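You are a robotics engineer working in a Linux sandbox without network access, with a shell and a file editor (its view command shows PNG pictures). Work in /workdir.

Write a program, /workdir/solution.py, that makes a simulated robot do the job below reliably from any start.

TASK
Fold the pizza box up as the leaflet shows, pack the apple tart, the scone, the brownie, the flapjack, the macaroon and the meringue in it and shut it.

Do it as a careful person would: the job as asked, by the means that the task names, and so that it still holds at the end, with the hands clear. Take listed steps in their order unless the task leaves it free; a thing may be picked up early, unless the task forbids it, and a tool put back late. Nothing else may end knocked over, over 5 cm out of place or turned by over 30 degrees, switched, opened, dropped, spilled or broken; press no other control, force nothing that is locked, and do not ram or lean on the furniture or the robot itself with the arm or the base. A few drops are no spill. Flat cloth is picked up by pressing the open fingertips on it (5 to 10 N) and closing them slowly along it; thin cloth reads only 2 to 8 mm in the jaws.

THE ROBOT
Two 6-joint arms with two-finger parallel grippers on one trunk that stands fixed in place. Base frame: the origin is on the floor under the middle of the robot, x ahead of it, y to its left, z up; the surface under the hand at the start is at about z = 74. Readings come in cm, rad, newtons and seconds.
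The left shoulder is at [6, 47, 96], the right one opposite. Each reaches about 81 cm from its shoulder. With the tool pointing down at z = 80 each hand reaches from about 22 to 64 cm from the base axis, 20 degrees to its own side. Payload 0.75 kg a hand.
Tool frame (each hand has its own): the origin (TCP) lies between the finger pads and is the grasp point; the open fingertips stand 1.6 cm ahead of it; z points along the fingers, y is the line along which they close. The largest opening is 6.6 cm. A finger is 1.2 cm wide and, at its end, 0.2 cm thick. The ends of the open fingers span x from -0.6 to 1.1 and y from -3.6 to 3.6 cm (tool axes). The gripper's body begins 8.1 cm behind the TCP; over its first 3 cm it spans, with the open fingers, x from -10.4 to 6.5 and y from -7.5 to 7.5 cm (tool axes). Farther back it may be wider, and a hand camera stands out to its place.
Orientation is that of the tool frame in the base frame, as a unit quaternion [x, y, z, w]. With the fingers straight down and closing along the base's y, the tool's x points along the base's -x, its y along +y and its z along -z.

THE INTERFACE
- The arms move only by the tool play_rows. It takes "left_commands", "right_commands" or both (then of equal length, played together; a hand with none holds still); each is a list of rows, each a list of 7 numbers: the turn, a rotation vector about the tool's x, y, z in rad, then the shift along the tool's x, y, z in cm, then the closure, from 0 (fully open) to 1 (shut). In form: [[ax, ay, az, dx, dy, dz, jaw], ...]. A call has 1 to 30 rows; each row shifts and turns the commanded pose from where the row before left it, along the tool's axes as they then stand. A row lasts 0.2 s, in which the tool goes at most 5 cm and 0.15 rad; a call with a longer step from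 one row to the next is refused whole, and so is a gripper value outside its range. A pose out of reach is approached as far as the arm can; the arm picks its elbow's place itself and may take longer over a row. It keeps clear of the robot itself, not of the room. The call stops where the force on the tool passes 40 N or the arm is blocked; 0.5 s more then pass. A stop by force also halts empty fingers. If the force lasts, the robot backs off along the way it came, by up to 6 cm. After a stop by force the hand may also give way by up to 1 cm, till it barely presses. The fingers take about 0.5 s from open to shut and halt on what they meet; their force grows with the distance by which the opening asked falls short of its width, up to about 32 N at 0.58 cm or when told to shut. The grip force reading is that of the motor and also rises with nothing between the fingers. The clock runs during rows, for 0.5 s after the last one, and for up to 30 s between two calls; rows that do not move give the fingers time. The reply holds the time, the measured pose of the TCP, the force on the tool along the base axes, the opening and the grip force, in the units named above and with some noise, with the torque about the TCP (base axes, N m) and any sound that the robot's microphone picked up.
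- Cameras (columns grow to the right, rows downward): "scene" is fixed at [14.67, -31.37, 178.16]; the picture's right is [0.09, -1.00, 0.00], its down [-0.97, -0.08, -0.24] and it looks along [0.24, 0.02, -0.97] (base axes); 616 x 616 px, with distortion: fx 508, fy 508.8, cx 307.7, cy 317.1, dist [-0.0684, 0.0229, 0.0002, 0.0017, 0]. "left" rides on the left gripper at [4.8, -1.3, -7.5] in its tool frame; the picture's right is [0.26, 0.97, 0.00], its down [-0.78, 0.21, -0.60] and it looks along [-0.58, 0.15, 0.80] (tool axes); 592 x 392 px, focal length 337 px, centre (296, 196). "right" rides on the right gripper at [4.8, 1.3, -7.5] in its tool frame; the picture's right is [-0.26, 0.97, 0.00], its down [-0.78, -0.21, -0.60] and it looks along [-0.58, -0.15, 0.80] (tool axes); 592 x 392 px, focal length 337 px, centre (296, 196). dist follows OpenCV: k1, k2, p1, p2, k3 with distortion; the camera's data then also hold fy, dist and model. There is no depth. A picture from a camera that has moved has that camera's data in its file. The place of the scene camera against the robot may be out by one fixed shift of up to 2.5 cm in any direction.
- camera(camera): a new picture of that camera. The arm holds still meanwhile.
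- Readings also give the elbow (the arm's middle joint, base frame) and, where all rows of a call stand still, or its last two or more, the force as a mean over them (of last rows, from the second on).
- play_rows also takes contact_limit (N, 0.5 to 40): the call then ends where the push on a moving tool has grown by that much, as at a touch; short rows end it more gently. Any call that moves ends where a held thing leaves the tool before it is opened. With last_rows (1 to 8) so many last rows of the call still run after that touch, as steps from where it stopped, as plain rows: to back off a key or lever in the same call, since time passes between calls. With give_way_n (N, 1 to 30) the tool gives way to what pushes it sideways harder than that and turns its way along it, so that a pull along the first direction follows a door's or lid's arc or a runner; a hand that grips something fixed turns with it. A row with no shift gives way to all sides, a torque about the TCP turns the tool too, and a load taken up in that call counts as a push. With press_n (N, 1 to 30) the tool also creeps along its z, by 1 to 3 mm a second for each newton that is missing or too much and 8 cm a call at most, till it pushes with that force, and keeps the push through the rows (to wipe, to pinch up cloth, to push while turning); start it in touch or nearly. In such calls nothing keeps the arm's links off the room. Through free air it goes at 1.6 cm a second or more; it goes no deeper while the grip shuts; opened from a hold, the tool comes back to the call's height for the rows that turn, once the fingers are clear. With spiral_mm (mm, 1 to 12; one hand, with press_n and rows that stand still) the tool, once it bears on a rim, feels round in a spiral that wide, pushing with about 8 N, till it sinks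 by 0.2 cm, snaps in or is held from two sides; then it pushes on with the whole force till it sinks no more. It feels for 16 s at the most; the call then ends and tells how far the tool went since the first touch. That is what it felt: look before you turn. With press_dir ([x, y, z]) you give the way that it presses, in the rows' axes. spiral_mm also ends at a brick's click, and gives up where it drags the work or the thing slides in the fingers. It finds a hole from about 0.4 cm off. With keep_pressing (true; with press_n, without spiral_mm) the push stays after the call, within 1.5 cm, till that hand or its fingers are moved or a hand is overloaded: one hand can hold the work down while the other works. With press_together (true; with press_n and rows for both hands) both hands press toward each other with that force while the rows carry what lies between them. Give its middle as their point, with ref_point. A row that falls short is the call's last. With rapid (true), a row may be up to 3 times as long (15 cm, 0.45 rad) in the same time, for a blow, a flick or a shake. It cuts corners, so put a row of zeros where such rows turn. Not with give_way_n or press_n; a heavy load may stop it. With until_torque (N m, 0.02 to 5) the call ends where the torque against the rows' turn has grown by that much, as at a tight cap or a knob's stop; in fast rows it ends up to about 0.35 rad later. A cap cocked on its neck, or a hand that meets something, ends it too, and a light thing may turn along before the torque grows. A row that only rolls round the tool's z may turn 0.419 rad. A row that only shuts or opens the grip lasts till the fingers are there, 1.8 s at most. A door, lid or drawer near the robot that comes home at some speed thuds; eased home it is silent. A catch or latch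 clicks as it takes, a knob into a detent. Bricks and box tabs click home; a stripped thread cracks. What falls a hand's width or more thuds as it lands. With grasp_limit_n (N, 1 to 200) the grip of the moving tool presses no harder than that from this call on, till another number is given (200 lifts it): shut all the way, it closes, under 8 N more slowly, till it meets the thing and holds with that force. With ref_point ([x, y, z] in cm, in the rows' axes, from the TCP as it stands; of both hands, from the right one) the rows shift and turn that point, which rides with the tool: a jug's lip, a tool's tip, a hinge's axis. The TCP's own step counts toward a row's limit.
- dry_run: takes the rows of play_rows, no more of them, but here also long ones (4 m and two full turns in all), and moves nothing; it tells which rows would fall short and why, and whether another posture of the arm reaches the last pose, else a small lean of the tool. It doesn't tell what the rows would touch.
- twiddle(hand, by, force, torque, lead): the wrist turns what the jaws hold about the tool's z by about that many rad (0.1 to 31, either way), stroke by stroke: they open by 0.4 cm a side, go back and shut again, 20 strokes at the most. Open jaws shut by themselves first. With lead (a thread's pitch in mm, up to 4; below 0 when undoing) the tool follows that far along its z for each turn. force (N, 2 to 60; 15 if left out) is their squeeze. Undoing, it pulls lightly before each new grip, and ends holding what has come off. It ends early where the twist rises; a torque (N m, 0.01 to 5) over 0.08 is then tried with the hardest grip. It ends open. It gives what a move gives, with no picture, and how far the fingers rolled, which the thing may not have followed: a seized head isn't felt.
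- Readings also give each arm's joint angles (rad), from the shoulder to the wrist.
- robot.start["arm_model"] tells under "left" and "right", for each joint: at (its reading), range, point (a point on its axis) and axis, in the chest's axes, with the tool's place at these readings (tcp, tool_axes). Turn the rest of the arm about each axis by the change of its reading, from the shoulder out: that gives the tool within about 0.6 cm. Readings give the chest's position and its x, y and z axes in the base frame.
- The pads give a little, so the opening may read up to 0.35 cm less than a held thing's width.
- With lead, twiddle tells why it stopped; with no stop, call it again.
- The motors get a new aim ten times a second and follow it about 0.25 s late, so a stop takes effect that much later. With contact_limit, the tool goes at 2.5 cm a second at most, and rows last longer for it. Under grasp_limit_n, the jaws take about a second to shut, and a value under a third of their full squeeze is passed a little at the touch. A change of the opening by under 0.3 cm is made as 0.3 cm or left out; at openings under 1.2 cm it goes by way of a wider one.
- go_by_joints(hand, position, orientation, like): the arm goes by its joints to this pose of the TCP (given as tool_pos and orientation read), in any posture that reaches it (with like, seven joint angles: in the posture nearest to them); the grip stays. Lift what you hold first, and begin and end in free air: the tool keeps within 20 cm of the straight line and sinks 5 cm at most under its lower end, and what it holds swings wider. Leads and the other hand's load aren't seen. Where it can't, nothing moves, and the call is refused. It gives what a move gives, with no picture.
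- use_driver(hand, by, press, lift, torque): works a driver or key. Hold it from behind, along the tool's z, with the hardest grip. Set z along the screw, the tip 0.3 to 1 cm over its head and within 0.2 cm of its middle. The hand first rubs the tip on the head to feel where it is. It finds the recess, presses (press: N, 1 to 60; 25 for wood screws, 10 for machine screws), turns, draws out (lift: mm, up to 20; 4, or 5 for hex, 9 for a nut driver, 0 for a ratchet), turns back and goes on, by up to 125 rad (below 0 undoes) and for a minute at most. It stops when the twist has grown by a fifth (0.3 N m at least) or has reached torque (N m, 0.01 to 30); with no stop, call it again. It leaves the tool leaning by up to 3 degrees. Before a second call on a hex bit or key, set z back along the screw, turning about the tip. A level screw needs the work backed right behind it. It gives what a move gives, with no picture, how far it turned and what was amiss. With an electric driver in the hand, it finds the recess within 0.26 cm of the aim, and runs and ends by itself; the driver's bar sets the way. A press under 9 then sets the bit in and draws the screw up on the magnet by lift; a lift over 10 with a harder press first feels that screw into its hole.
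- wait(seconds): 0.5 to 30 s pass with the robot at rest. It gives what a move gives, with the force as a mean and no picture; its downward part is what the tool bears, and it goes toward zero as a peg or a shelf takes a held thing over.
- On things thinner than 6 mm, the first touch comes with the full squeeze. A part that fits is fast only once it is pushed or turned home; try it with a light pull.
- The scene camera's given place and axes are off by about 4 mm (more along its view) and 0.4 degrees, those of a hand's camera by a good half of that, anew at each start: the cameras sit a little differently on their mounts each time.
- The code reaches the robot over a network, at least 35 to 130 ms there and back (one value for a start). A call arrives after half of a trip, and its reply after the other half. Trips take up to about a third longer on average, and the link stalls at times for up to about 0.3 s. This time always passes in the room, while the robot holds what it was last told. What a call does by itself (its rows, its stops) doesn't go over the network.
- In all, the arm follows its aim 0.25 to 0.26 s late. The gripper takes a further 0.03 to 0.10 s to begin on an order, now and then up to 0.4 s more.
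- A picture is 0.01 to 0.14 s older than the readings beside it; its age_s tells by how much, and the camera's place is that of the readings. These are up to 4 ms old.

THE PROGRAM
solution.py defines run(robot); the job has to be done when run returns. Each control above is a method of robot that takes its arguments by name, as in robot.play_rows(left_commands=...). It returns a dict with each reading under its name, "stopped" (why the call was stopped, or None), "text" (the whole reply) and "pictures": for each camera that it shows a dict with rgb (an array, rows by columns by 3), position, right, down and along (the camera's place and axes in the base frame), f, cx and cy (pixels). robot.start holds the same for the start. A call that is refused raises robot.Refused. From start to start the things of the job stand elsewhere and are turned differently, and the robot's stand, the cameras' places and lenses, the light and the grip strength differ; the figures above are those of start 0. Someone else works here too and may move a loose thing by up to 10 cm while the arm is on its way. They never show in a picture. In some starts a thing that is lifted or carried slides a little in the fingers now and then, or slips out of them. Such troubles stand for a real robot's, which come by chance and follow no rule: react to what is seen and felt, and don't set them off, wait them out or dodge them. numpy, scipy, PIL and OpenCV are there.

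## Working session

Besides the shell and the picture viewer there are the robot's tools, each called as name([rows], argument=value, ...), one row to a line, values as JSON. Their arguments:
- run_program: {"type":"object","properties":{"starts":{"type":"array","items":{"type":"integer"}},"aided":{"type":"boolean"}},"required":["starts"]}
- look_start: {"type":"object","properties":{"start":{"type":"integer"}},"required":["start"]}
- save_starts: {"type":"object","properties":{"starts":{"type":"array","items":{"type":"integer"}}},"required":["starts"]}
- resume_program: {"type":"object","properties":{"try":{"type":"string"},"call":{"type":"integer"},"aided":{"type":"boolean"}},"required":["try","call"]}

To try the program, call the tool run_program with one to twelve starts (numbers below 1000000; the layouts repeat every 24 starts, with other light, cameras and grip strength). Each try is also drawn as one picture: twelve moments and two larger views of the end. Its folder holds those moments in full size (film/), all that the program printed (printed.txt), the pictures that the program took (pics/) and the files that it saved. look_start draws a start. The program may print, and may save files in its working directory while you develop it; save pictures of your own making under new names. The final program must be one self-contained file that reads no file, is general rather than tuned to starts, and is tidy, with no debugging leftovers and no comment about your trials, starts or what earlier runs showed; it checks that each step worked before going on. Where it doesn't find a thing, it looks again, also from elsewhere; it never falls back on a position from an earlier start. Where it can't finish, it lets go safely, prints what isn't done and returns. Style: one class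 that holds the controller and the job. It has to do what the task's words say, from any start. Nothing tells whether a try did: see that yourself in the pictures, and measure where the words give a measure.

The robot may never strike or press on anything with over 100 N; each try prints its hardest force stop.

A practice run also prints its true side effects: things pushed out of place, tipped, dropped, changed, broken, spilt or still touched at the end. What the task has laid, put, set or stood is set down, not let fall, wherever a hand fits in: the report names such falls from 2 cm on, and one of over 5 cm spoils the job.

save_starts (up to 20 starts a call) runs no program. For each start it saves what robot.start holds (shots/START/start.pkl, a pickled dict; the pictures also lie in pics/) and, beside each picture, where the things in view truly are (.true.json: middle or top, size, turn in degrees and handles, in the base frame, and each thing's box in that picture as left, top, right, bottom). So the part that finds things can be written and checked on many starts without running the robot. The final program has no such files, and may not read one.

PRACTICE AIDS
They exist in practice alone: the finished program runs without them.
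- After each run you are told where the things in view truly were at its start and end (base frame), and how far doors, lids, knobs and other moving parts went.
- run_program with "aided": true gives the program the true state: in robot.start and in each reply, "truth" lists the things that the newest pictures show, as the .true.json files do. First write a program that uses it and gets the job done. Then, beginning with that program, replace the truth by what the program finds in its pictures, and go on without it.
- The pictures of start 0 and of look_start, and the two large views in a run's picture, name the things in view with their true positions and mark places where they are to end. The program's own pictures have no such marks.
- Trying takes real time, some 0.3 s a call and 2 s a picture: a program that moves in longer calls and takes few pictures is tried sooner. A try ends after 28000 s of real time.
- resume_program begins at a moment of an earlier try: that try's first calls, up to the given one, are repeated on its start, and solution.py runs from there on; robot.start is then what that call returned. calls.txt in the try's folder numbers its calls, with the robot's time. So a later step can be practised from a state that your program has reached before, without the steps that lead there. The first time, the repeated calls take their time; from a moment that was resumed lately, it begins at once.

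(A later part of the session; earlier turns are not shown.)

```bash
cd /workdir; for n in 2 5; do awk -v n=$n '/-- roll_in/{p++} p==n' runs/093_start69/log.txt | head -17 | cut -c1-190; done; echo 63; awk -v n=5 '/-- roll_in/{p++} p==n' runs/093_start63/log.txt | head -24 | cut -c1-190; echo 60;  awk -v n=1 '/-- roll_in/{p++} p==n' runs/093_start60/log.txt | head -22 | cut -c1-190
```

```text
-- roll_in t=907
619 on: op 4.79/0 F[1 0 2] M[0.1 0.1 -0. ] [6.5 -0.2 7.2][6.5 -4.5 5.1] box 42.4,-44.7,178.8 Rs=91 Rfe=88 Rbe=4 Fw=52 Wt=49 Iw=51 Ls=88
620 lever (1.3, 6.1, 4.6, 27, 0): op 4.49/0 F[3 3 0] M[0. 0.1 -0. ] [6.4 0.9 6.4][6.4 -3.1 4.4] box 42.4,-45.1,179.2 Rs=91 Rfe=88 Rbe=4 Fw=51 Wt=52 Iw=51 Ls=88
621 lever (2.6, 5.75, 4.3, 27, 0): op 4.21/0 F[4 3 1] M[0. 0.1 -0.1] [6.4 0.4 6.1][6.3 -3.4 4.2] box 42.4,-46.7,180.1 Rs=90 Rfe=87 Rbe=4 Fw=47 Wt=55 Iw=53 Ls=88
622 lever (3.8, 5.3, 4.1, 25, 1): op 4.20/0 F[4 4 1] M[0. 0. -0.] [6.4 0.1 5.6][6.3 -3.8 3.9] box 42.4,-48.3,180.5 Rs=90 Rfe=86 Rbe=4 Fw=42 Wt=58 Iw=56 Ls=88
623 lever (4.8, 4.7, 3.9, 22, 2): op 3.92/0 F[3 4 1] M[-0. 0.1 -0. ] [6.4 -0.2 5.1][6.3 -3.9 3.7] box 42.5,-49.5,181.0 Rs=89 Rfe=85 Rbe=4 Fw=39 Wt=61 Iw=59 Ls=88
624 lever (5.2, 4.2, 3.8, 19, 2): op 3.92/0 F[4 4 5] M[-0.1 0.1 0. ] [6.4 -0.1 4.9][6.3 -3.8 3.7] box 42.5,-49.5,181.0 Rs=89 Rfe=87 Rbe=4 Fw=39 Wt=64 Iw=59 Ls=89
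625 lever (5.5, 3.7, 3.6, 16, 2): op 3.70/2 F[2 6 11] M[-0.3 0.2 -0. ] [6.4 -0.1 4.8][6.2 -3.7 3.8] box 42.5,-49.5,181.1 Rs=91 Rfe=87 Rbe=4 Fw=40 Wt=65 Iw=59 Ls=90
626 relieve: op 3.63/0 F[4 1 -2] M[0. -0.1 0. ] [6.5 -0.2 5.1][6.3 -3.6 4.1] box 42.5,-49.5,181.1 Rs=89 Rfe=86 Rbe=4 Fw=43 Wt=61 Iw=59 Ls=89
627 lever (5.5, 3.7, 3.6, 16, 2): op 3.65/1 F[-6 3 25] M[-0. 0.1 -0.1] [6.5 -0.1 4.9][6.4 -3.6 3.9] box 42.4,-49.6,181.1 Rs=90 Rfe=86 Rbe=4 Fw=43 Wt=62 Iw=60 Ls=90
628 relieve: op 3.63/0 F[4 2 -1] M[0. -0.1 0. ] [6.7 -0. 5.2][6.6 -3.5 4.2] box 42.4,-49.6,181.1 Rs=90 Rfe=86 Rbe=4 Fw=45 Wt=58 Iw=60 Ls=89
629 lever (5.5, 3.7, 3.6, 16, 2): op 3.63/0 F[-10 2 26] M[-0.2 0.2 -0.1] [6.7 -0.1 4.9][6.5 -3.5 3.9] box 42.4,-49.7,181.2 Rs=90 Rfe=86 Rbe=4 Fw=43 Wt=62 Iw=60 Ls=90
630 relieve: op 3.63/0 F[3 1 -1] M[-0. -0.1 0. ] [6.6 -0.2 5.1][6.5 -3.7 4.1] box 42.4,-49.7,181.2 Rs=90 Rfe=86 Rbe=4 Fw=44 Wt=59 Iw=60 Ls=89
631 lever (5.5, 3.7, 3.6, 16, 2): op 3.63/0 F[-11 2 26] M[-0.2 0.1 -0.2] [6.6 -0.1 4.8][6.4 -3.6 3.8] box 42.5,-49.8,181.5 Rs=90 Rfe=86 Rbe=4 Fw=43 Wt=62 Iw=60 Ls=90
632 relieve: op 3.63/0 F[1 0 -2] M[0. -0.1 -0. ] [6.5 -0.2 5.1][6.3 -3.7 4.1] box 42.5,-49.8,181.4 Rs=90 Rfe=86 Rbe=4 Fw=44 Wt=59 Iw=60 Ls=89
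633 open: op 6.59/0 F[1 0 -1] M[-0. 0. -0.] [6.6 1.2 5.6][6.3 -5.1 3.7] box 42.5,-49.8,181.2 Rs=89 Rfe=86 Rbe=4 Fw=50 Wt=57 Iw=58 Ls=89
634 off: op 6.59/0 F[0 1 -2] M[0. -0.1 0. ] [6.6 1.2 11.6][6.3 -5.2 9.8] box 42.5,-49.8,181.2 Rs=89 Rfe=86 Rbe=4 Fw=50 Wt=50 Iw=51 Ls=89
-- roll_in t=1106
763 on: op 4.80/0 F[0 0 1] M[-0. 0.1 -0. ] [6.2 -0.3 7.2][6.2 -4.6 5. ] box 42.5,-49.8,181.5 Rs=89 Rfe=87 Rbe=4 Fw=52 Wt=48 Iw=51 Ls=89
764 lever (1.3, 6.1, 4.6, 27, 0): op 4.51/0 F[0 1 2] M[0. 0.1 -0. ] [6.2 0.9 6.4][6.2 -3.1 4.3] box 42.4,-49.9,181.8 Rs=89 Rfe=87 Rbe=4 Fw=53 Wt=51 Iw=52 Ls=89
765 lever (2.6, 5.75, 4.3, 27, 0): op 4.21/0 F[5 2 -1] M[-0. 0.1 -0.1] [6.2 0.7 5.8][6.1 -3.1 3.9] box 42.6,-51.4,182.5 Rs=89 Rfe=87 Rbe=4 Fw=54 Wt=53 Iw=54 Ls=89
766 lever (3.8, 5.3, 4.1, 25, 1): op 4.21/0 F[5 2 0] M[-0. 0. -0.] [6.1 0.8 5.6][6.1 -3. 3.8] box 42.7,-52.5,182.8 Rs=89 Rfe=87 Rbe=4 Fw=55 Wt=55 Iw=56 Ls=89
767 lever (4.8, 4.7, 3.9, 22, 2): op 3.91/0 F[3 3 1] M[-0.1 0.1 0. ] [6.1 0.4 5. ][6. -3.3 3.6] box 42.8,-53.8,183.3 Rs=89 Rfe=86 Rbe=4 Fw=51 Wt=59 Iw=59 Ls=89
768 lever (5.2, 4.2, 3.8, 19, 2): op 3.92/0 F[1 4 9] M[-0.2 0.2 -0. ] [6.1 0.5 4.9][6. -3.2 3.6] box 42.8,-53.8,183.3 Rs=90 Rfe=88 Rbe=4 Fw=52 Wt=61 Iw=60 Ls=90
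769 relieve: op 3.92/0 F[-1 1 -3] M[-0. -0.1 0. ] [6.1 0.5 5.1][6. -3.2 3.8] box 42.8,-53.8,183.3 Rs=90 Rfe=88 Rbe=4 Fw=52 Wt=58 Iw=60 Ls=89
770 lever (5.2, 4.2, 3.8, 19, 2): op 3.91/0 F[2 5 18] M[0.1 -0. -0.2] [6.1 0.6 4.9][6. -3.1 3.6] box 42.8,-53.8,183.3 Rs=90 Rfe=88 Rbe=4 Fw=52 Wt=60 Iw=61 Ls=90
771 relieve: op 3.92/0 F[-1 0 -1] M[0. -0.1 0.1] [5.9 0.5 5.1][5.8 -3.2 3.8] box 42.8,-53.8,183.4 Rs=90 Rfe=88 Rbe=4 Fw=53 Wt=58 Iw=60 Ls=89
772 lever (5.2, 4.2, 3.8, 19, 2): op 3.91/0 F[4 4 15] M[0. 0.1 -0.1] [5.9 0.6 5. ][5.8 -3.1 3.7] box 42.8,-53.8,183.4 Rs=90 Rfe=88 Rbe=4 Fw=53 Wt=60 Iw=60 Ls=90
773 relieve: op 3.91/0 F[-1 0 -2] M[0. -0.1 0. ] [5.8 0.6 5.2][5.7 -3.1 3.9] box 42.9,-53.8,183.1 Rs=90 Rfe=88 Rbe=4 Fw=53 Wt=58 Iw=59 Ls=89
774 lever (5.2, 4.2, 3.8, 19, 2): op 3.91/0 F[7 4 16] M[0.1 -0. -0. ] [5.7 0.6 5. ][5.7 -3.1 3.7] box 42.9,-53.9,183.3 Rs=90 Rfe=88 Rbe=4 Fw=53 Wt=60 Iw=60 Ls=90
775 relieve: op 3.91/0 F[-1 -1 -2] M[0. -0.1 0. ] [5.7 0.6 5.2][5.6 -3.1 4. ] box 42.9,-53.9,183.0 Rs=90 Rfe=88 Rbe=4 Fw=54 Wt=58 Iw=59 Ls=89
776 lever (5.5, 3.7, 3.6, 16, 2): op 3.67/2 F[6 6 27] M[-0.6 0.2 0.1] [5.7 0.5 4.9][5.6 -3. 3.8] box 42.9,-54.0,183.1 Rs=90 Rfe=88 Rbe=4 Fw=55 Wt=60 Iw=61 Ls=90
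777 relieve: op 3.63/0 F[-1 0 -2] M[0. -0.1 -0. ] [5.5 0.5 5.1][5.4 -3. 4.1] box 43.0,-54.0,183.1 Rs=90 Rfe=88 Rbe=4 Fw=55 Wt=58 Iw=59 Ls=89
778 lever (5.5, 3.7, 3.6, 16, 2): op 3.65/2 F[7 5 26] M[-0.4 0.1 0.1] [5.5 0.6 4.9][5.4 -2.9 3.8] box 43.0,-54.0,183.1 Rs=90 Rfe=88 Rbe=4 Fw=56 Wt=60 Iw=61 Ls=90
63
-- roll_in t=1163
762 on: op 4.80/0 F[1 0 0] M[0. 0.1 -0. ] [6.4 -0.3 7.3][6.4 -4.6 5.1] box 42.1,-44.5,179.7 Rs=83 Rfe=86 Fw=53 Wt=37 Rbe=-42 Iw=64 Ls=90
763 lever (1.3, 6.1, 4.6, 27, 0): op 4.50/0 F[2 3 1] M[-0.1 0.1 -0. ] [6.4 1.2 6.4][6.4 -2.8 4.4] box 42.1,-44.6,179.7 Rs=83 Rfe=86 Fw=57 Wt=40 Rbe=-42 Iw=69 Ls=90
764 lever (2.6, 5.75, 4.3, 27, 0): op 4.26/1 F[2 3 0] M[-0.1 0.1 -0.1] [6.4 1.7 6.1][6.4 -2.1 4.1] box 42.1,-45.0,180.3 Rs=83 Rfe=92 Fw=65 Wt=40 Rbe=-42 Iw=70 Ls=90
765 lever (3.8, 5.3, 4.1, 25, 1): op 4.23/2 F[4 3 -1] M[-0.1 0.1 0. ] [6.4 2.3 5.7][6.4 -1.5 3.9] box 42.1,-45.8,180.6 Rs=86 Rfe=98 Fw=70 Wt=40 Rbe=-42 Iw=72 Ls=90
766 lever (4.8, 4.7, 3.9, 22, 2): op 3.75/0 F[3 3 0] M[-0.1 0.1 0. ] [6.4 2.4 4.9][6.4 -1.1 3.5] box 42.2,-46.6,180.9 Rs=91 Rfe=89 Fw=75 Wt=45 Rbe=-42 Iw=78 Ls=90
767 lever (5.2, 4.2, 3.8, 19, 2): op 3.66/3 F[3 4 4] M[-0.2 0.1 0. ] [6.4 2.4 4.7][6.4 -1. 3.6] box 42.2,-46.7,180.9 Rs=91 Rfe=89 Fw=75 Wt=42 Rbe=-42 Iw=81 Ls=90
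768 lever (5.5, 3.7, 3.6, 16, 2): op 3.63/2 F[2 3 2] M[-0.1 0.1 -0. ] [6.4 2.8 4.2][6.4 -0.7 3.2] box 42.2,-46.8,180.9 Rs=91 Rfe=89 Fw=80 Wt=43 Rbe=-42 Iw=86 Ls=90
  [769] STOP row 2: the held thing left the tool; the commanded pose is now the mea
770 lever (5.7, 2.9, 3.3, 12, 2): op 3.21/2 F[-3 0 1] M[0.1 -0. -0. ] [6.4 2.7 3.5][6.4 -0.4 2.8] box 42.5,-47.2,180.7 Rs=91 Rfe=89 Fw=84 Wt=46 Rbe=-42 Iw=93 Ls=91
  [771] STOP row 2: the held thing left the tool; the commanded pose is now the mea
772 lever (5.6, 2.1, 2.9, 6, 2): op 2.85/2 F[0 -1 2] M[-0. -0. 0.] [6.5 2.5 2.8][6.5 -0.3 2.5] box 42.6,-47.4,180.6 Rs=91 Rfe=90 Fw=87 Wt=52 Rbe=-42 Iw=96 Ls=91
  [773] STOP row 2: the held thing left the tool; the commanded pose is now the mea
774 lever (4.9, 2.0, 2.2, -2, 0): op 2.04/3 F[0 0 2] M[-0.1 0.1 0. ] [6.5 1.8 2.6][6.4 -0.3 2.7] box 42.6,-47.5,180.9 Rs=91 Rfe=90 Fw=88 Wt=56 Rbe=-42 Iw=105 Ls=91
775 lever (4.3, 2.0, 1.8, -8, 0): op 1.74/3 F[3 -1 -2] M[-0.1 0. -0. ] [6.5 1.4 2.6][6.5 -0.4 2.8] box 42.7,-47.4,180.6 Rs=91 Rfe=90 Fw=89 Wt=60 Rbe=-42 Iw=109 Ls=91
776 pinch: op 0.93/24 F[3 1 0] M[-0.4 0.1 -0. ] [6.5 0.7 2.6][6.5 -0.2 2.8] box 42.7,-47.6,181.1 Rs=91 Rfe=90 Fw=90 Wt=62 Rbe=-42 Iw=118 Ls=91
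777 rocked: op 0.81/23 F[-2 0 0] M[0.1 -0. 0. ] [6.4 0.7 2.9][6.4 -0.1 2.9] box 42.7,-47.6,180.6 z74.4 t0 Rs=91 Rfe=90 Fw=90 Wt=60 Rbe=-42 Iw=119 Ls=91
778 bear 10: op 0.93/10 F[2 0 0] M[-0.2 0. -0. ] [6.5 0.7 2.6][6.4 -0.2 2.7] box 42.6,-47.5,181.1 Rs=91 Rfe=90 Fw=90 Wt=61 Rbe=-42 Iw=119 Ls=91
779 bear 18: op 0.96/9 F[2 1 9] M[-0.1 0.2 0. ] [6.5 0.7 2.5][6.4 -0.2 2.6] box 42.6,-47.5,181.1 Rs=91 Rfe=90 Fw=90 Wt=61 Rbe=-42 Iw=119 Ls=91
780 bear 25: op 0.96/8 F[1 2 12] M[-0.1 0.2 -0. ] [6.5 0.7 2.1][6.5 -0.2 2.2] box 42.6,-47.5,181.1 Rs=91 Rfe=90 Fw=90 Wt=61 Rbe=-42 Iw=119 Ls=91
781 bear 30: op 0.96/9 F[4 2 11] M[-0.1 0.1 -0.1] [6.7 0.8 1.5][6.6 -0.2 1.6] box 42.5,-47.5,181.1 Rs=91 Rfe=90 Fw=90 Wt=61 Rbe=-42 Iw=119 Ls=91
782 bear 30: op 0.96/8 F[-5 -1 21] M[0.1 -1.6 -0.4] [6.7 0.8 1.2][6.7 -0.2 1.3] box 42.5,-47.5,181.1 Rs=91 Rfe=90 Fw=90 Wt=67 Rbe=-42 Iw=113 Ls=91
783 bear 30: op 0.93/8 F[1 1 24] M[0.2 -1.7 -0.5] [6.7 0.8 1.1][6.6 -0.2 1.1] box 42.5,-47.5,181.1 Rs=91 Rfe=90 Fw=90 Wt=76 Rbe=-42 Iw=105 Ls=91
  [784] !! heard: click, click
60
-- roll_in t=770
495 on: op 4.81/1 F[0 1 2] M[-0.1 0.1 -0.1] [6.4 -0.4 6.8][6.3 -4.7 4.7] box 40.7,-46.1,180.8 Rs=89 Fw=50 Rfe=86 Wt=53 Iw=43 Rbe=-40 Ls=88
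496 lever (1.3, 6.1, 4.6, 27, 0): op 4.49/0 F[4 2 0] M[0. 0. -0.] [6.3 1.3 6.3][6.3 -2.7 4.3] box 40.6,-46.4,181.2 Rs=89 Fw=60 Rfe=87 Wt=59 Iw=47 Rbe=-40 Ls=88
497 lever (2.6, 5.75, 4.3, 27, 0): op 4.21/0 F[2 2 -2] M[-0. 0.1 -0. ] [6.3 1.8 5.9][6.3 -1.9 4. ] box 40.6,-47.0,181.5 Rs=89 Fw=65 Rfe=88 Wt=60 Iw=48 Rbe=-40 Ls=88
498 lever (3.8, 5.3, 4.1, 25, 1): op 4.21/0 F[4 2 -1] M[-0. 0.1 -0. ] [6.3 2.1 5.6][6.2 -1.7 3.8] box 40.7,-48.0,182.1 Rs=89 Fw=66 Rfe=88 Wt=63 Iw=50 Rbe=-40 Ls=88
499 lever (4.8, 4.7, 3.9, 22, 2): op 3.96/2 F[3 2 2] M[-0.1 0. 0. ] [6.3 2.5 5. ][6.2 -1.2 3.5] box 40.7,-48.4,182.1 Rs=90 Fw=73 Rfe=93 Wt=64 Iw=54 Rbe=-40 Ls=90
500 lever (5.2, 4.2, 3.8, 19, 2): op 3.94/1 F[3 2 2] M[-0.1 0.1 0. ] [6.3 2.9 4.6][6.2 -0.8 3.3] box 40.7,-48.4,182.1 Rs=92 Fw=78 Rfe=95 Wt=66 Iw=55 Rbe=-40 Ls=91
  [501] STOP row 2: the held thing left the tool; the commanded pose is now the mea
502 lever (5.5, 3.7, 3.6, 16, 2): op 3.65/1 F[-1 1 2] M[0. -0. -0.1] [6.3 2.8 4.2][6.2 -0.7 3.2] box 40.8,-49.0,182.2 Rs=92 Fw=80 Rfe=89 Wt=61 Iw=65 Rbe=-40 Ls=91
  [503] STOP row 2: the held thing left the tool; the commanded pose is now the mea
504 lever (5.7, 2.9, 3.3, 12, 2): op 3.28/1 F[2 1 3] M[-0.1 0.1 0. ] [6.2 2.8 3.4][6.1 -0.4 2.8] box 40.8,-49.1,182.4 Rs=92 Fw=84 Rfe=90 Wt=66 Iw=70 Rbe=-40 Ls=91
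  [505] STOP row 2: the held thing left the tool; the commanded pose is now the mea
506 lever (5.6, 2.1, 2.9, 6, 2): op 2.78/2 F[-2 0 0] M[0. -0.1 0. ] [6.3 2.5 2.5][6.3 -0.2 2.2] box 40.8,-49.2,182.2 Rs=92 Fw=87 Rfe=90 Wt=76 Iw=74 Rbe=-40 Ls=91
  [507] STOP row 2: the held thing left the tool; the commanded pose is now the mea
508 lever (4.9, 2.0, 2.2, -2, 0): op 2.09/2 F[-1 1 1] M[-0. -0. 0.1] [6.4 1.9 2.6][6.3 -0.2 2.7] box 41.0,-49.3,181.8 z74.3 t1 Rs=92 Fw=88 Rfe=90 Wt=78 Iw=82 Rbe=-40 Ls=91
  [509] STOP row 1: the held thing left the tool; the commanded pose is now the mea
510 lever (4.3, 2.0, 1.8, -8, 0): op 1.74/12 F[2 0 2] M[-0.4 -0. 0. ] [6.3 1.5 2.6][6.3 -0.2 2.8] box 40.9,-49.2,182.1 z74.3 t1 Rs=92 Fw=90 Rfe=90 Wt=78 Iw=89 Rbe=-40 Ls=91
511 pinch: op 1.22/18 F[2 0 2] M[-0.4 0.1 -0. ] [6.3 1.1 2.6][6.2 -0.1 2.7] box 40.8,-49.3,182.4 z74.2 t1 Rs=92 Fw=90 Rfe=90 Wt=68 Iw=106 Rbe=-40 Ls=91
512 rocked: op 0.83/24 F[-1 0 0] M[0.1 0.1 0. ] [6.3 0.8 2.7][6.3 -0.1 2.7] box 40.7,-49.5,181.8 z74.3 t0 Rs=92 Fw=90 Rfe=90 Wt=68 Iw=112 Rbe=-40 Ls=91
513 bear 10: op 0.96/10 F[1 0 2] M[-0.2 0. 0. ] [6.3 0.8 2.5][6.3 -0.2 2.6] box 40.7,-49.5,181.8 Rs=92 Fw=90 Rfe=90 Wt=75 Iw=105 Rbe=-40 Ls=91
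514 bear 18: op 0.98/10 F[3 0 12] M[-0.2 0.1 -0. ] [6.3 0.8 2.3][6.2 -0.2 2.4] box 40.7,-49.5,181.9 Rs=92 Fw=90 Rfe=90 Wt=76 Iw=105 Rbe=-40 Ls=91
515 bear 25: op 1.00/6 F[1 2 11] M[-0.1 0.2 -0. ] [6.3 0.8 1.8][6.3 -0.2 2. ] box 40.7,-49.5,181.9 Rs=92 Fw=90 Rfe=90 Wt=78 Iw=102 Rbe=-40 Ls=91
```

```bash
cd /workdir; for s in 60 68 71; do echo == $s; awk '/-- lower_lid/{p++} p==1' runs/093_start$s/log.txt | head -26 | sed -E 's/ (Rs|Ls|Fw|Wt|Iw|Rfe|Lfe|Rbe|Lbe)=-?[0-9]+//g' | cut -c1-190; done
```

```text
== 60
-- lower_lid t=1716
1072 behind: op 0.00/24 F[0 0 1] M[0. 0. 0.] [-9.6 30.6 7. ][-9.6 30.6 7. ] box 40.2,-9.2,188.9 Bw=32 Fl=67 Lw=93 Rw=94
1073 push 112: op 0.00/25 F[-4 -3 1] M[-0. 0.1 0. ] [-9.9 4.5 21.3][-9.9 4.5 21.3] box 40.2,-9.2,188.9 Bw=91 Fl=67 Lw=93 Lid=19 Rw=94
1077 push 152: op 0.00/24 F[-4 -4 1] M[0.1 -0. 0. ] [-9.9 -4.3 14.2][-9.9 -4.3 14.2] box 40.3,-9.2,189.1 Bw=91 Fl=67 Lw=93 Lid=58 Rw=94
1078 slid: op 0.00/24 F[4 2 -1] M[0. 0.1 0.1] [-9.7 1.2 10.4][-9.7 1.2 10.4] box 40.3,-9.2,189.3 Bw=90 Fl=67 Lw=93 Lid=60 Rw=94
-- tuck_flap t=1738
1082 block: op 3.88/0 F[5 -5 0] M[0.1 0. -0. ] [-9.6 -6.2 11.4][-9.6 -9.9 10.3] box 40.3,-9.2,189.1 Bw=90 Fl=67 Lw=93 Lid=69 Rw=94
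1084 backstop: op 0.00/24 F[-2 -2 2] M[0. 0. 0.1] [-9.5 10.3 4.1][-9.5 10.3 4.1] box 40.3,-9.2,189.1 Bw=90 Fl=67 Lid=68
1085 tuck 158: op 3.91/1 F[-4 7 1] M[-0. 0. 0.] [-9.8 -5.2 11.6][-9.8 -9. 10.4] box 40.4,-9.2,188.8 Bw=88 Fl=83 Lid=69
1086 tuck 159: op 3.91/0 F[-3 5 2] M[0.2 0.1 -0. ] [-9.9 -4.6 11.1][-9.8 -8.3 9.9] box 40.4,-9.2,188.8 Bw=86 Fl=96 Lid=73
1087 tuck 160: op 3.92/2 F[0 3 2] M[0.2 0. -0. ] [-9.8 -4.4 10.6][-9.8 -8.1 9.3] box 40.4,-9.2,188.8 Bw=86 Fl=106 Lid=74
1088 tuck 164: op 3.94/1 F[3 -3 0] M[0.1 0. -0.1] [-9.8 -4.8 8.9][-9.8 -8.5 7.5] box 40.4,-9.2,188.6 Bw=86 Fl=105 Lid=80
1089 tuck 167: op 3.94/2 F[4 -2 0] M[0.1 0. -0.1] [-9.8 -5.1 8.1][-9.8 -8.7 6.4] box 40.4,-9.2,188.6 Bw=87 Fl=104 Lid=83
1090 tuck 170: op 3.94/2 F[4 -4 -2] M[0.1 0. -0.1] [-9.8 -5.3 7.4][-9.8 -8.8 5.6] box 40.4,-9.2,188.6 Bw=87 Fl=104 Lid=85
1091 tuck 172.5: op 3.91/1 F[2 0 1] M[0.2 0.1 -0.1] [-9.8 -5.4 6.9][-9.8 -8.7 4.8] box 40.4,-9.2,188.6 Bw=87 Fl=104 Lid=87
1092 rolled: op 4.99/0 F[-2 2 1] M[-0.1 0. 0. ] [-9.9 -5. 7.1][-9.9 -9.7 5.5] box 40.4,-9.0,189.1 Bw=87 Fl=91 Lid=86
1093 withdrawn: op 4.98/0 F[4 -5 -2] M[-0. -0.1 0. ] [-9.9 -7. 9.2][-9.9 -11.8 7.7] box 40.4,-8.9,188.8 Bw=87 Fl=90 Lid=87
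-- press_lid t=1767
1098 pressed: op 0.00/24 F[1 1 6] M[-0. 0.1 0. ] [-9.2 -6.7 4.8][-9.2 -6.7 4.8] box 40.4,-9.0,189.0 Bw=88 Fl=85 Lw=93 Lid=94 Rw=94
1099 off: op 0.00/24 F[0 1 -3] M[0.1 -0. -0. ] [-9.3 -6.8 11.4][-9.3 -6.8 11.4] box 40.4,-9.0,189.0 Bw=88 Fl=85 Lw=93 Lid=94 Rw=94
1102 SCENE121 a1 q 0.60 n 237 err [-0.14  0.27] 0.3 Lid=165 
1103 SCENE122 a0 q 0.72 n 128 err [0.05 0.26] 0.3 Lid=165 
1106 LOOK123 q 0.56 err [-0.19  0.46] 0.2 Lid=95/94
== mark shut_box at call 1107, t=1793.4
ALL DONE
time 1802.7
== 68
-- lower_lid t=1684
1064 behind: op 0.00/26 F[0 0 2] M[-0. 0.1 0.1] [-9.9 30.7 7.2][-9.9 30.7 7.2] box 40.4,-9.3,188.6 Bw=32 Fl=75 Rw=93 Lw=94
1065 push 112: op 0.00/25 F[-2 -3 -1] M[-0. 0. 0.1] [-9.8 4.5 21. ][-9.8 4.5 21. ] box 40.3,-9.3,189.0 Bw=90 Fl=75 Lid=19 Rw=93 Lw=94
1069 push 152: op 0.00/26 F[-4 -5 0] M[0.1 -0. -0. ] [-9.8 -4.2 13.8][-9.8 -4.2 13.8] box 40.4,-9.2,189.0 Bw=90 Fl=75 Lid=59 Rw=93 Lw=94
1070 slid: op 0.00/26 F[5 2 0] M[-0. 0.1 0. ] [-9.8 1.5 10.3][-9.8 1.5 10.3] box 40.4,-9.2,188.7 Bw=90 Fl=75 Lid=59 Rw=93 Lw=94
-- tuck_flap t=1706
1074 block: op 3.89/0 F[4 -5 -1] M[0. 0. 0.] [-9.5 -6.1 11.6][-9.5 -9.8 10.5] box 40.3,-9.2,189.0 Bw=90 Fl=75 Lid=68 Rw=93 Lw=94
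1076 backstop: op 0.00/26 F[-2 -1 1] M[0.1 0.1 0.1] [-9.5 10.4 4.1][-9.5 10.4 4.1] box 40.3,-9.2,189.0 Bw=90 Fl=75 Lid=68
1077 tuck 158: op 3.89/0 F[-4 6 1] M[-0. -0. 0.1] [-9.7 -5.1 11.5][-9.7 -8.9 10.3] box 40.4,-9.2,189.0 Bw=88 Fl=87 Lid=70
1078 tuck 159: op 3.92/1 F[-4 6 2] M[0.2 0.1 -0. ] [-9.7 -4.6 10.9][-9.7 -8.3 9.7] box 40.4,-9.3,188.9 Bw=87 Fl=103 Lid=72
1079 tuck 160: op 3.92/1 F[-1 3 3] M[0.2 0.1 0. ] [-9.7 -4.3 10.4][-9.7 -8. 9.1] box 40.4,-9.3,188.9 Bw=86 Fl=111 Lid=75
1080 tuck 164: op 3.92/0 F[3 -4 0] M[0.1 0.1 -0.1] [-9.7 -4.6 8.9][-9.7 -8.2 7.4] box 40.4,-9.3,189.0 Bw=86 Fl=113 Lid=80
1081 tuck 167: op 3.92/2 F[4 -3 -1] M[0.1 0.1 -0. ] [-9.7 -4.9 8.1][-9.7 -8.4 6.4] box 40.5,-9.3,188.7 Bw=86 Fl=113 Lid=82
1082 tuck 170: op 3.92/1 F[4 -3 0] M[0.1 0. -0. ] [-9.7 -5.1 7.5][-9.7 -8.6 5.6] box 40.5,-9.3,188.7 Bw=87 Fl=111 Lid=85
1083 tuck 172.5: op 3.92/1 F[3 -3 -1] M[0.1 0.1 -0. ] [-9.7 -5.2 6.9][-9.7 -8.6 4.9] box 40.5,-9.3,188.7 Bw=87 Fl=110 Lid=87
1084 rolled: op 5.05/0 F[-3 2 1] M[-0.1 -0. 0. ] [-9.8 -4.9 7.1][-9.8 -9.7 5.5] box 40.4,-9.2,188.9 Bw=87 Fl=91 Lid=86
1085 withdrawn: op 5.05/0 F[5 -5 -2] M[-0. -0.1 0. ] [-9.7 -7. 9.5][-9.7 -11.8 8. ] box 40.4,-9.2,188.9 Bw=87 Fl=91 Lid=86
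-- press_lid t=1735
1090 pressed: op 0.00/26 F[1 2 12] M[-0. 0.1 0.1] [-10.1 6.3 5.6][-10.1 6.3 5.6] box 37.9,4.0,187.7 Bw=87 Lid=88 Rw=93 Lw=92
1091 off: op 0.00/26 F[0 0 -3] M[0.1 -0. -0. ] [-10.2 6.6 11.5][-10.2 6.6 11.5] box 37.9,4.0,187.4 Bw=71 Fl=60 Lid=57 Rw=93 Lw=92
1094 SCENE117 a1 q 0.43 n 177 err [ 0.01 -1.65] -0.4 Lid=150 
1095 SCENE118 a0 q 0.35 n 65 err [ 1.04 -6.65] 2.7 Lid=150 REJECTED
1096 SCENE119 a1 q 0.43 n 76 err [ 2.04 -7.54] -8.5 Lid=150 
1100 LOOK120 q 0.09 err [ 2.92 -7.64] -8.1 Lid=87/54
   CHEAT lid 87 -> 54
   CHEAT pose
== 71
-- lower_lid t=1840
1190 behind: op 0.00/26 F[2 1 2] M[0. 0. 0.1] [-10. 30.9 7. ][-10. 30.9 7. ] box 40.6,-9.4,189.8 Bw=32 Fl=78 Lw=94 Rw=96
1191 push 112: op 0.00/26 F[-3 -2 -1] M[0. 0.2 0. ] [-10.3 4.7 21.2][-10.3 4.7 21.2] box 40.6,-9.4,189.8 Bw=90 Fl=78 Lid=19 Lw=94 Rw=96
1195 push 152: op 0.00/26 F[-4 -4 0] M[0.1 -0. 0. ] [-10.2 -4. 14. ][-10.2 -4. 14. ] box 40.6,-9.3,189.7 Bw=91 Fl=78 Lid=59 Lw=94 Rw=96
1196 slid: op 0.00/25 F[4 2 -1] M[0. 0.1 0.1] [-10.2 1.5 10.4][-10.2 1.5 10.4] box 40.6,-9.3,189.8 Bw=90 Fl=78 Lid=60 Lw=94 Rw=96
-- tuck_flap t=1862
1201 block: op 3.90/0 F[4 -7 0] M[0.1 0. -0. ] [-9.6 -5.9 12.2][-9.6 -9.6 11. ] box 40.6,-9.3,189.7 Bw=90 Fl=78 Lid=67 Lw=94 Rw=96
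1205 backstop: op 0.00/26 F[3 1 -3] M[-0. -0.1 -0. ] [-9.5 10.5 3.8][-9.5 10.5 3.8] box 40.6,-9.3,189.7 Bw=90 Fl=78 Lid=67
1206 tuck 158: op 3.90/0 F[-5 7 2] M[-0.1 -0. 0. ] [-9.8 -4.7 12.3][-9.8 -8.4 11.1] box 40.6,-9.3,189.7 Bw=88 Fl=87 Lid=68
1207 tuck 159: op 3.90/1 F[-1 2 3] M[0.2 0.1 0. ] [-9.9 -4.1 12.2][-9.9 -7.8 10.9] box 40.6,-9.3,189.7 Bw=87 Fl=102 Lid=69
1208 tuck 160: op 3.90/1 F[1 1 2] M[0.2 0. 0. ] [-9.9 -4.1 11.6][-9.9 -7.7 10.3] box 40.6,-9.3,189.7 Bw=86 Fl=106 Lid=72
1209 tuck 164: op 3.90/1 F[4 -4 0] M[0.1 0. -0. ] [-9.9 -4.5 9.8][-9.9 -8.1 8.3] box 40.7,-9.3,189.5 Bw=86 Fl=107 Lid=78
1210 tuck 167: op 3.94/1 F[5 -4 0] M[0.2 0. -0.1] [-9.9 -4.7 8.9][-9.9 -8.2 7.2] box 40.7,-9.3,189.5 Bw=86 Fl=107 Lid=81
1211 tuck 170: op 3.90/0 F[4 -4 -2] M[0.1 0. -0.1] [-9.8 -4.9 8.1][-9.9 -8.3 6.3] box 40.7,-9.4,189.5 Bw=87 Fl=107 Lid=84
1212 tuck 172.5: op 3.90/1 F[3 -4 1] M[0.1 -0. -0.1] [-9.9 -5. 7.4][-9.9 -8.3 5.4] box 40.7,-9.4,189.5 Bw=87 Fl=107 Lid=86
1213 rolled: op 5.09/0 F[-2 4 2] M[-0. -0.1 0. ] [-9.8 -4.6 8.3][-9.8 -9.5 6.6] box 40.7,-9.4,189.5 Bw=87 Fl=92 Lid=82
1214 withdrawn: op 5.09/0 F[5 -6 -2] M[-0.1 -0.1 0. ] [-9.7 -6.4 10.7][-9.7 -11.2 9.1] box 40.7,-9.3,189.5 Bw=88 Fl=78 Lid=76
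-- press_lid t=1892
1219 pressed: op 0.00/26 F[0 0 17] M[-0. 0.2 0.1] [-9.6 -6.7 5.8][-9.6 -6.7 5.8] box 40.7,-8.9,189.8 Bw=89 Fl=3 Lid=90 Lw=94 Rw=95
1220 off: op 0.00/26 F[1 1 -2] M[0.1 -0. -0. ] [-9.7 -6.3 11.5][-9.7 -6.3 11.5] box 40.7,-8.9,189.8 Bw=86 Fl=25 Lid=75 Lw=94 Rw=95
1223 SCENE133 a1 q 0.33 n 242 err [ 0.04 -0.01] -0.4 Lid=120 REJECTED
1224 SCENE134 a2 q 0.37 n 252 err [ 0.04 -0.02] -0.4 Lid=120 REJECTED
1225 SCENE135 a3 q 0.35 n 250 err [ 0.05 -0.01] -0.4 Lid=120 
1226 SCENE136 a0 q 0.46 n 205 err [0.06 0.05] -0.5 Lid=120 REJECTED
1227 SCENE137 a1 q 0.51 n 212 err [0.06 0.05] -0.5 Lid=120 
1230 LOOK138 q 0.53 err [ 0.24 -0.33] -0.5 Lid=46/54
```

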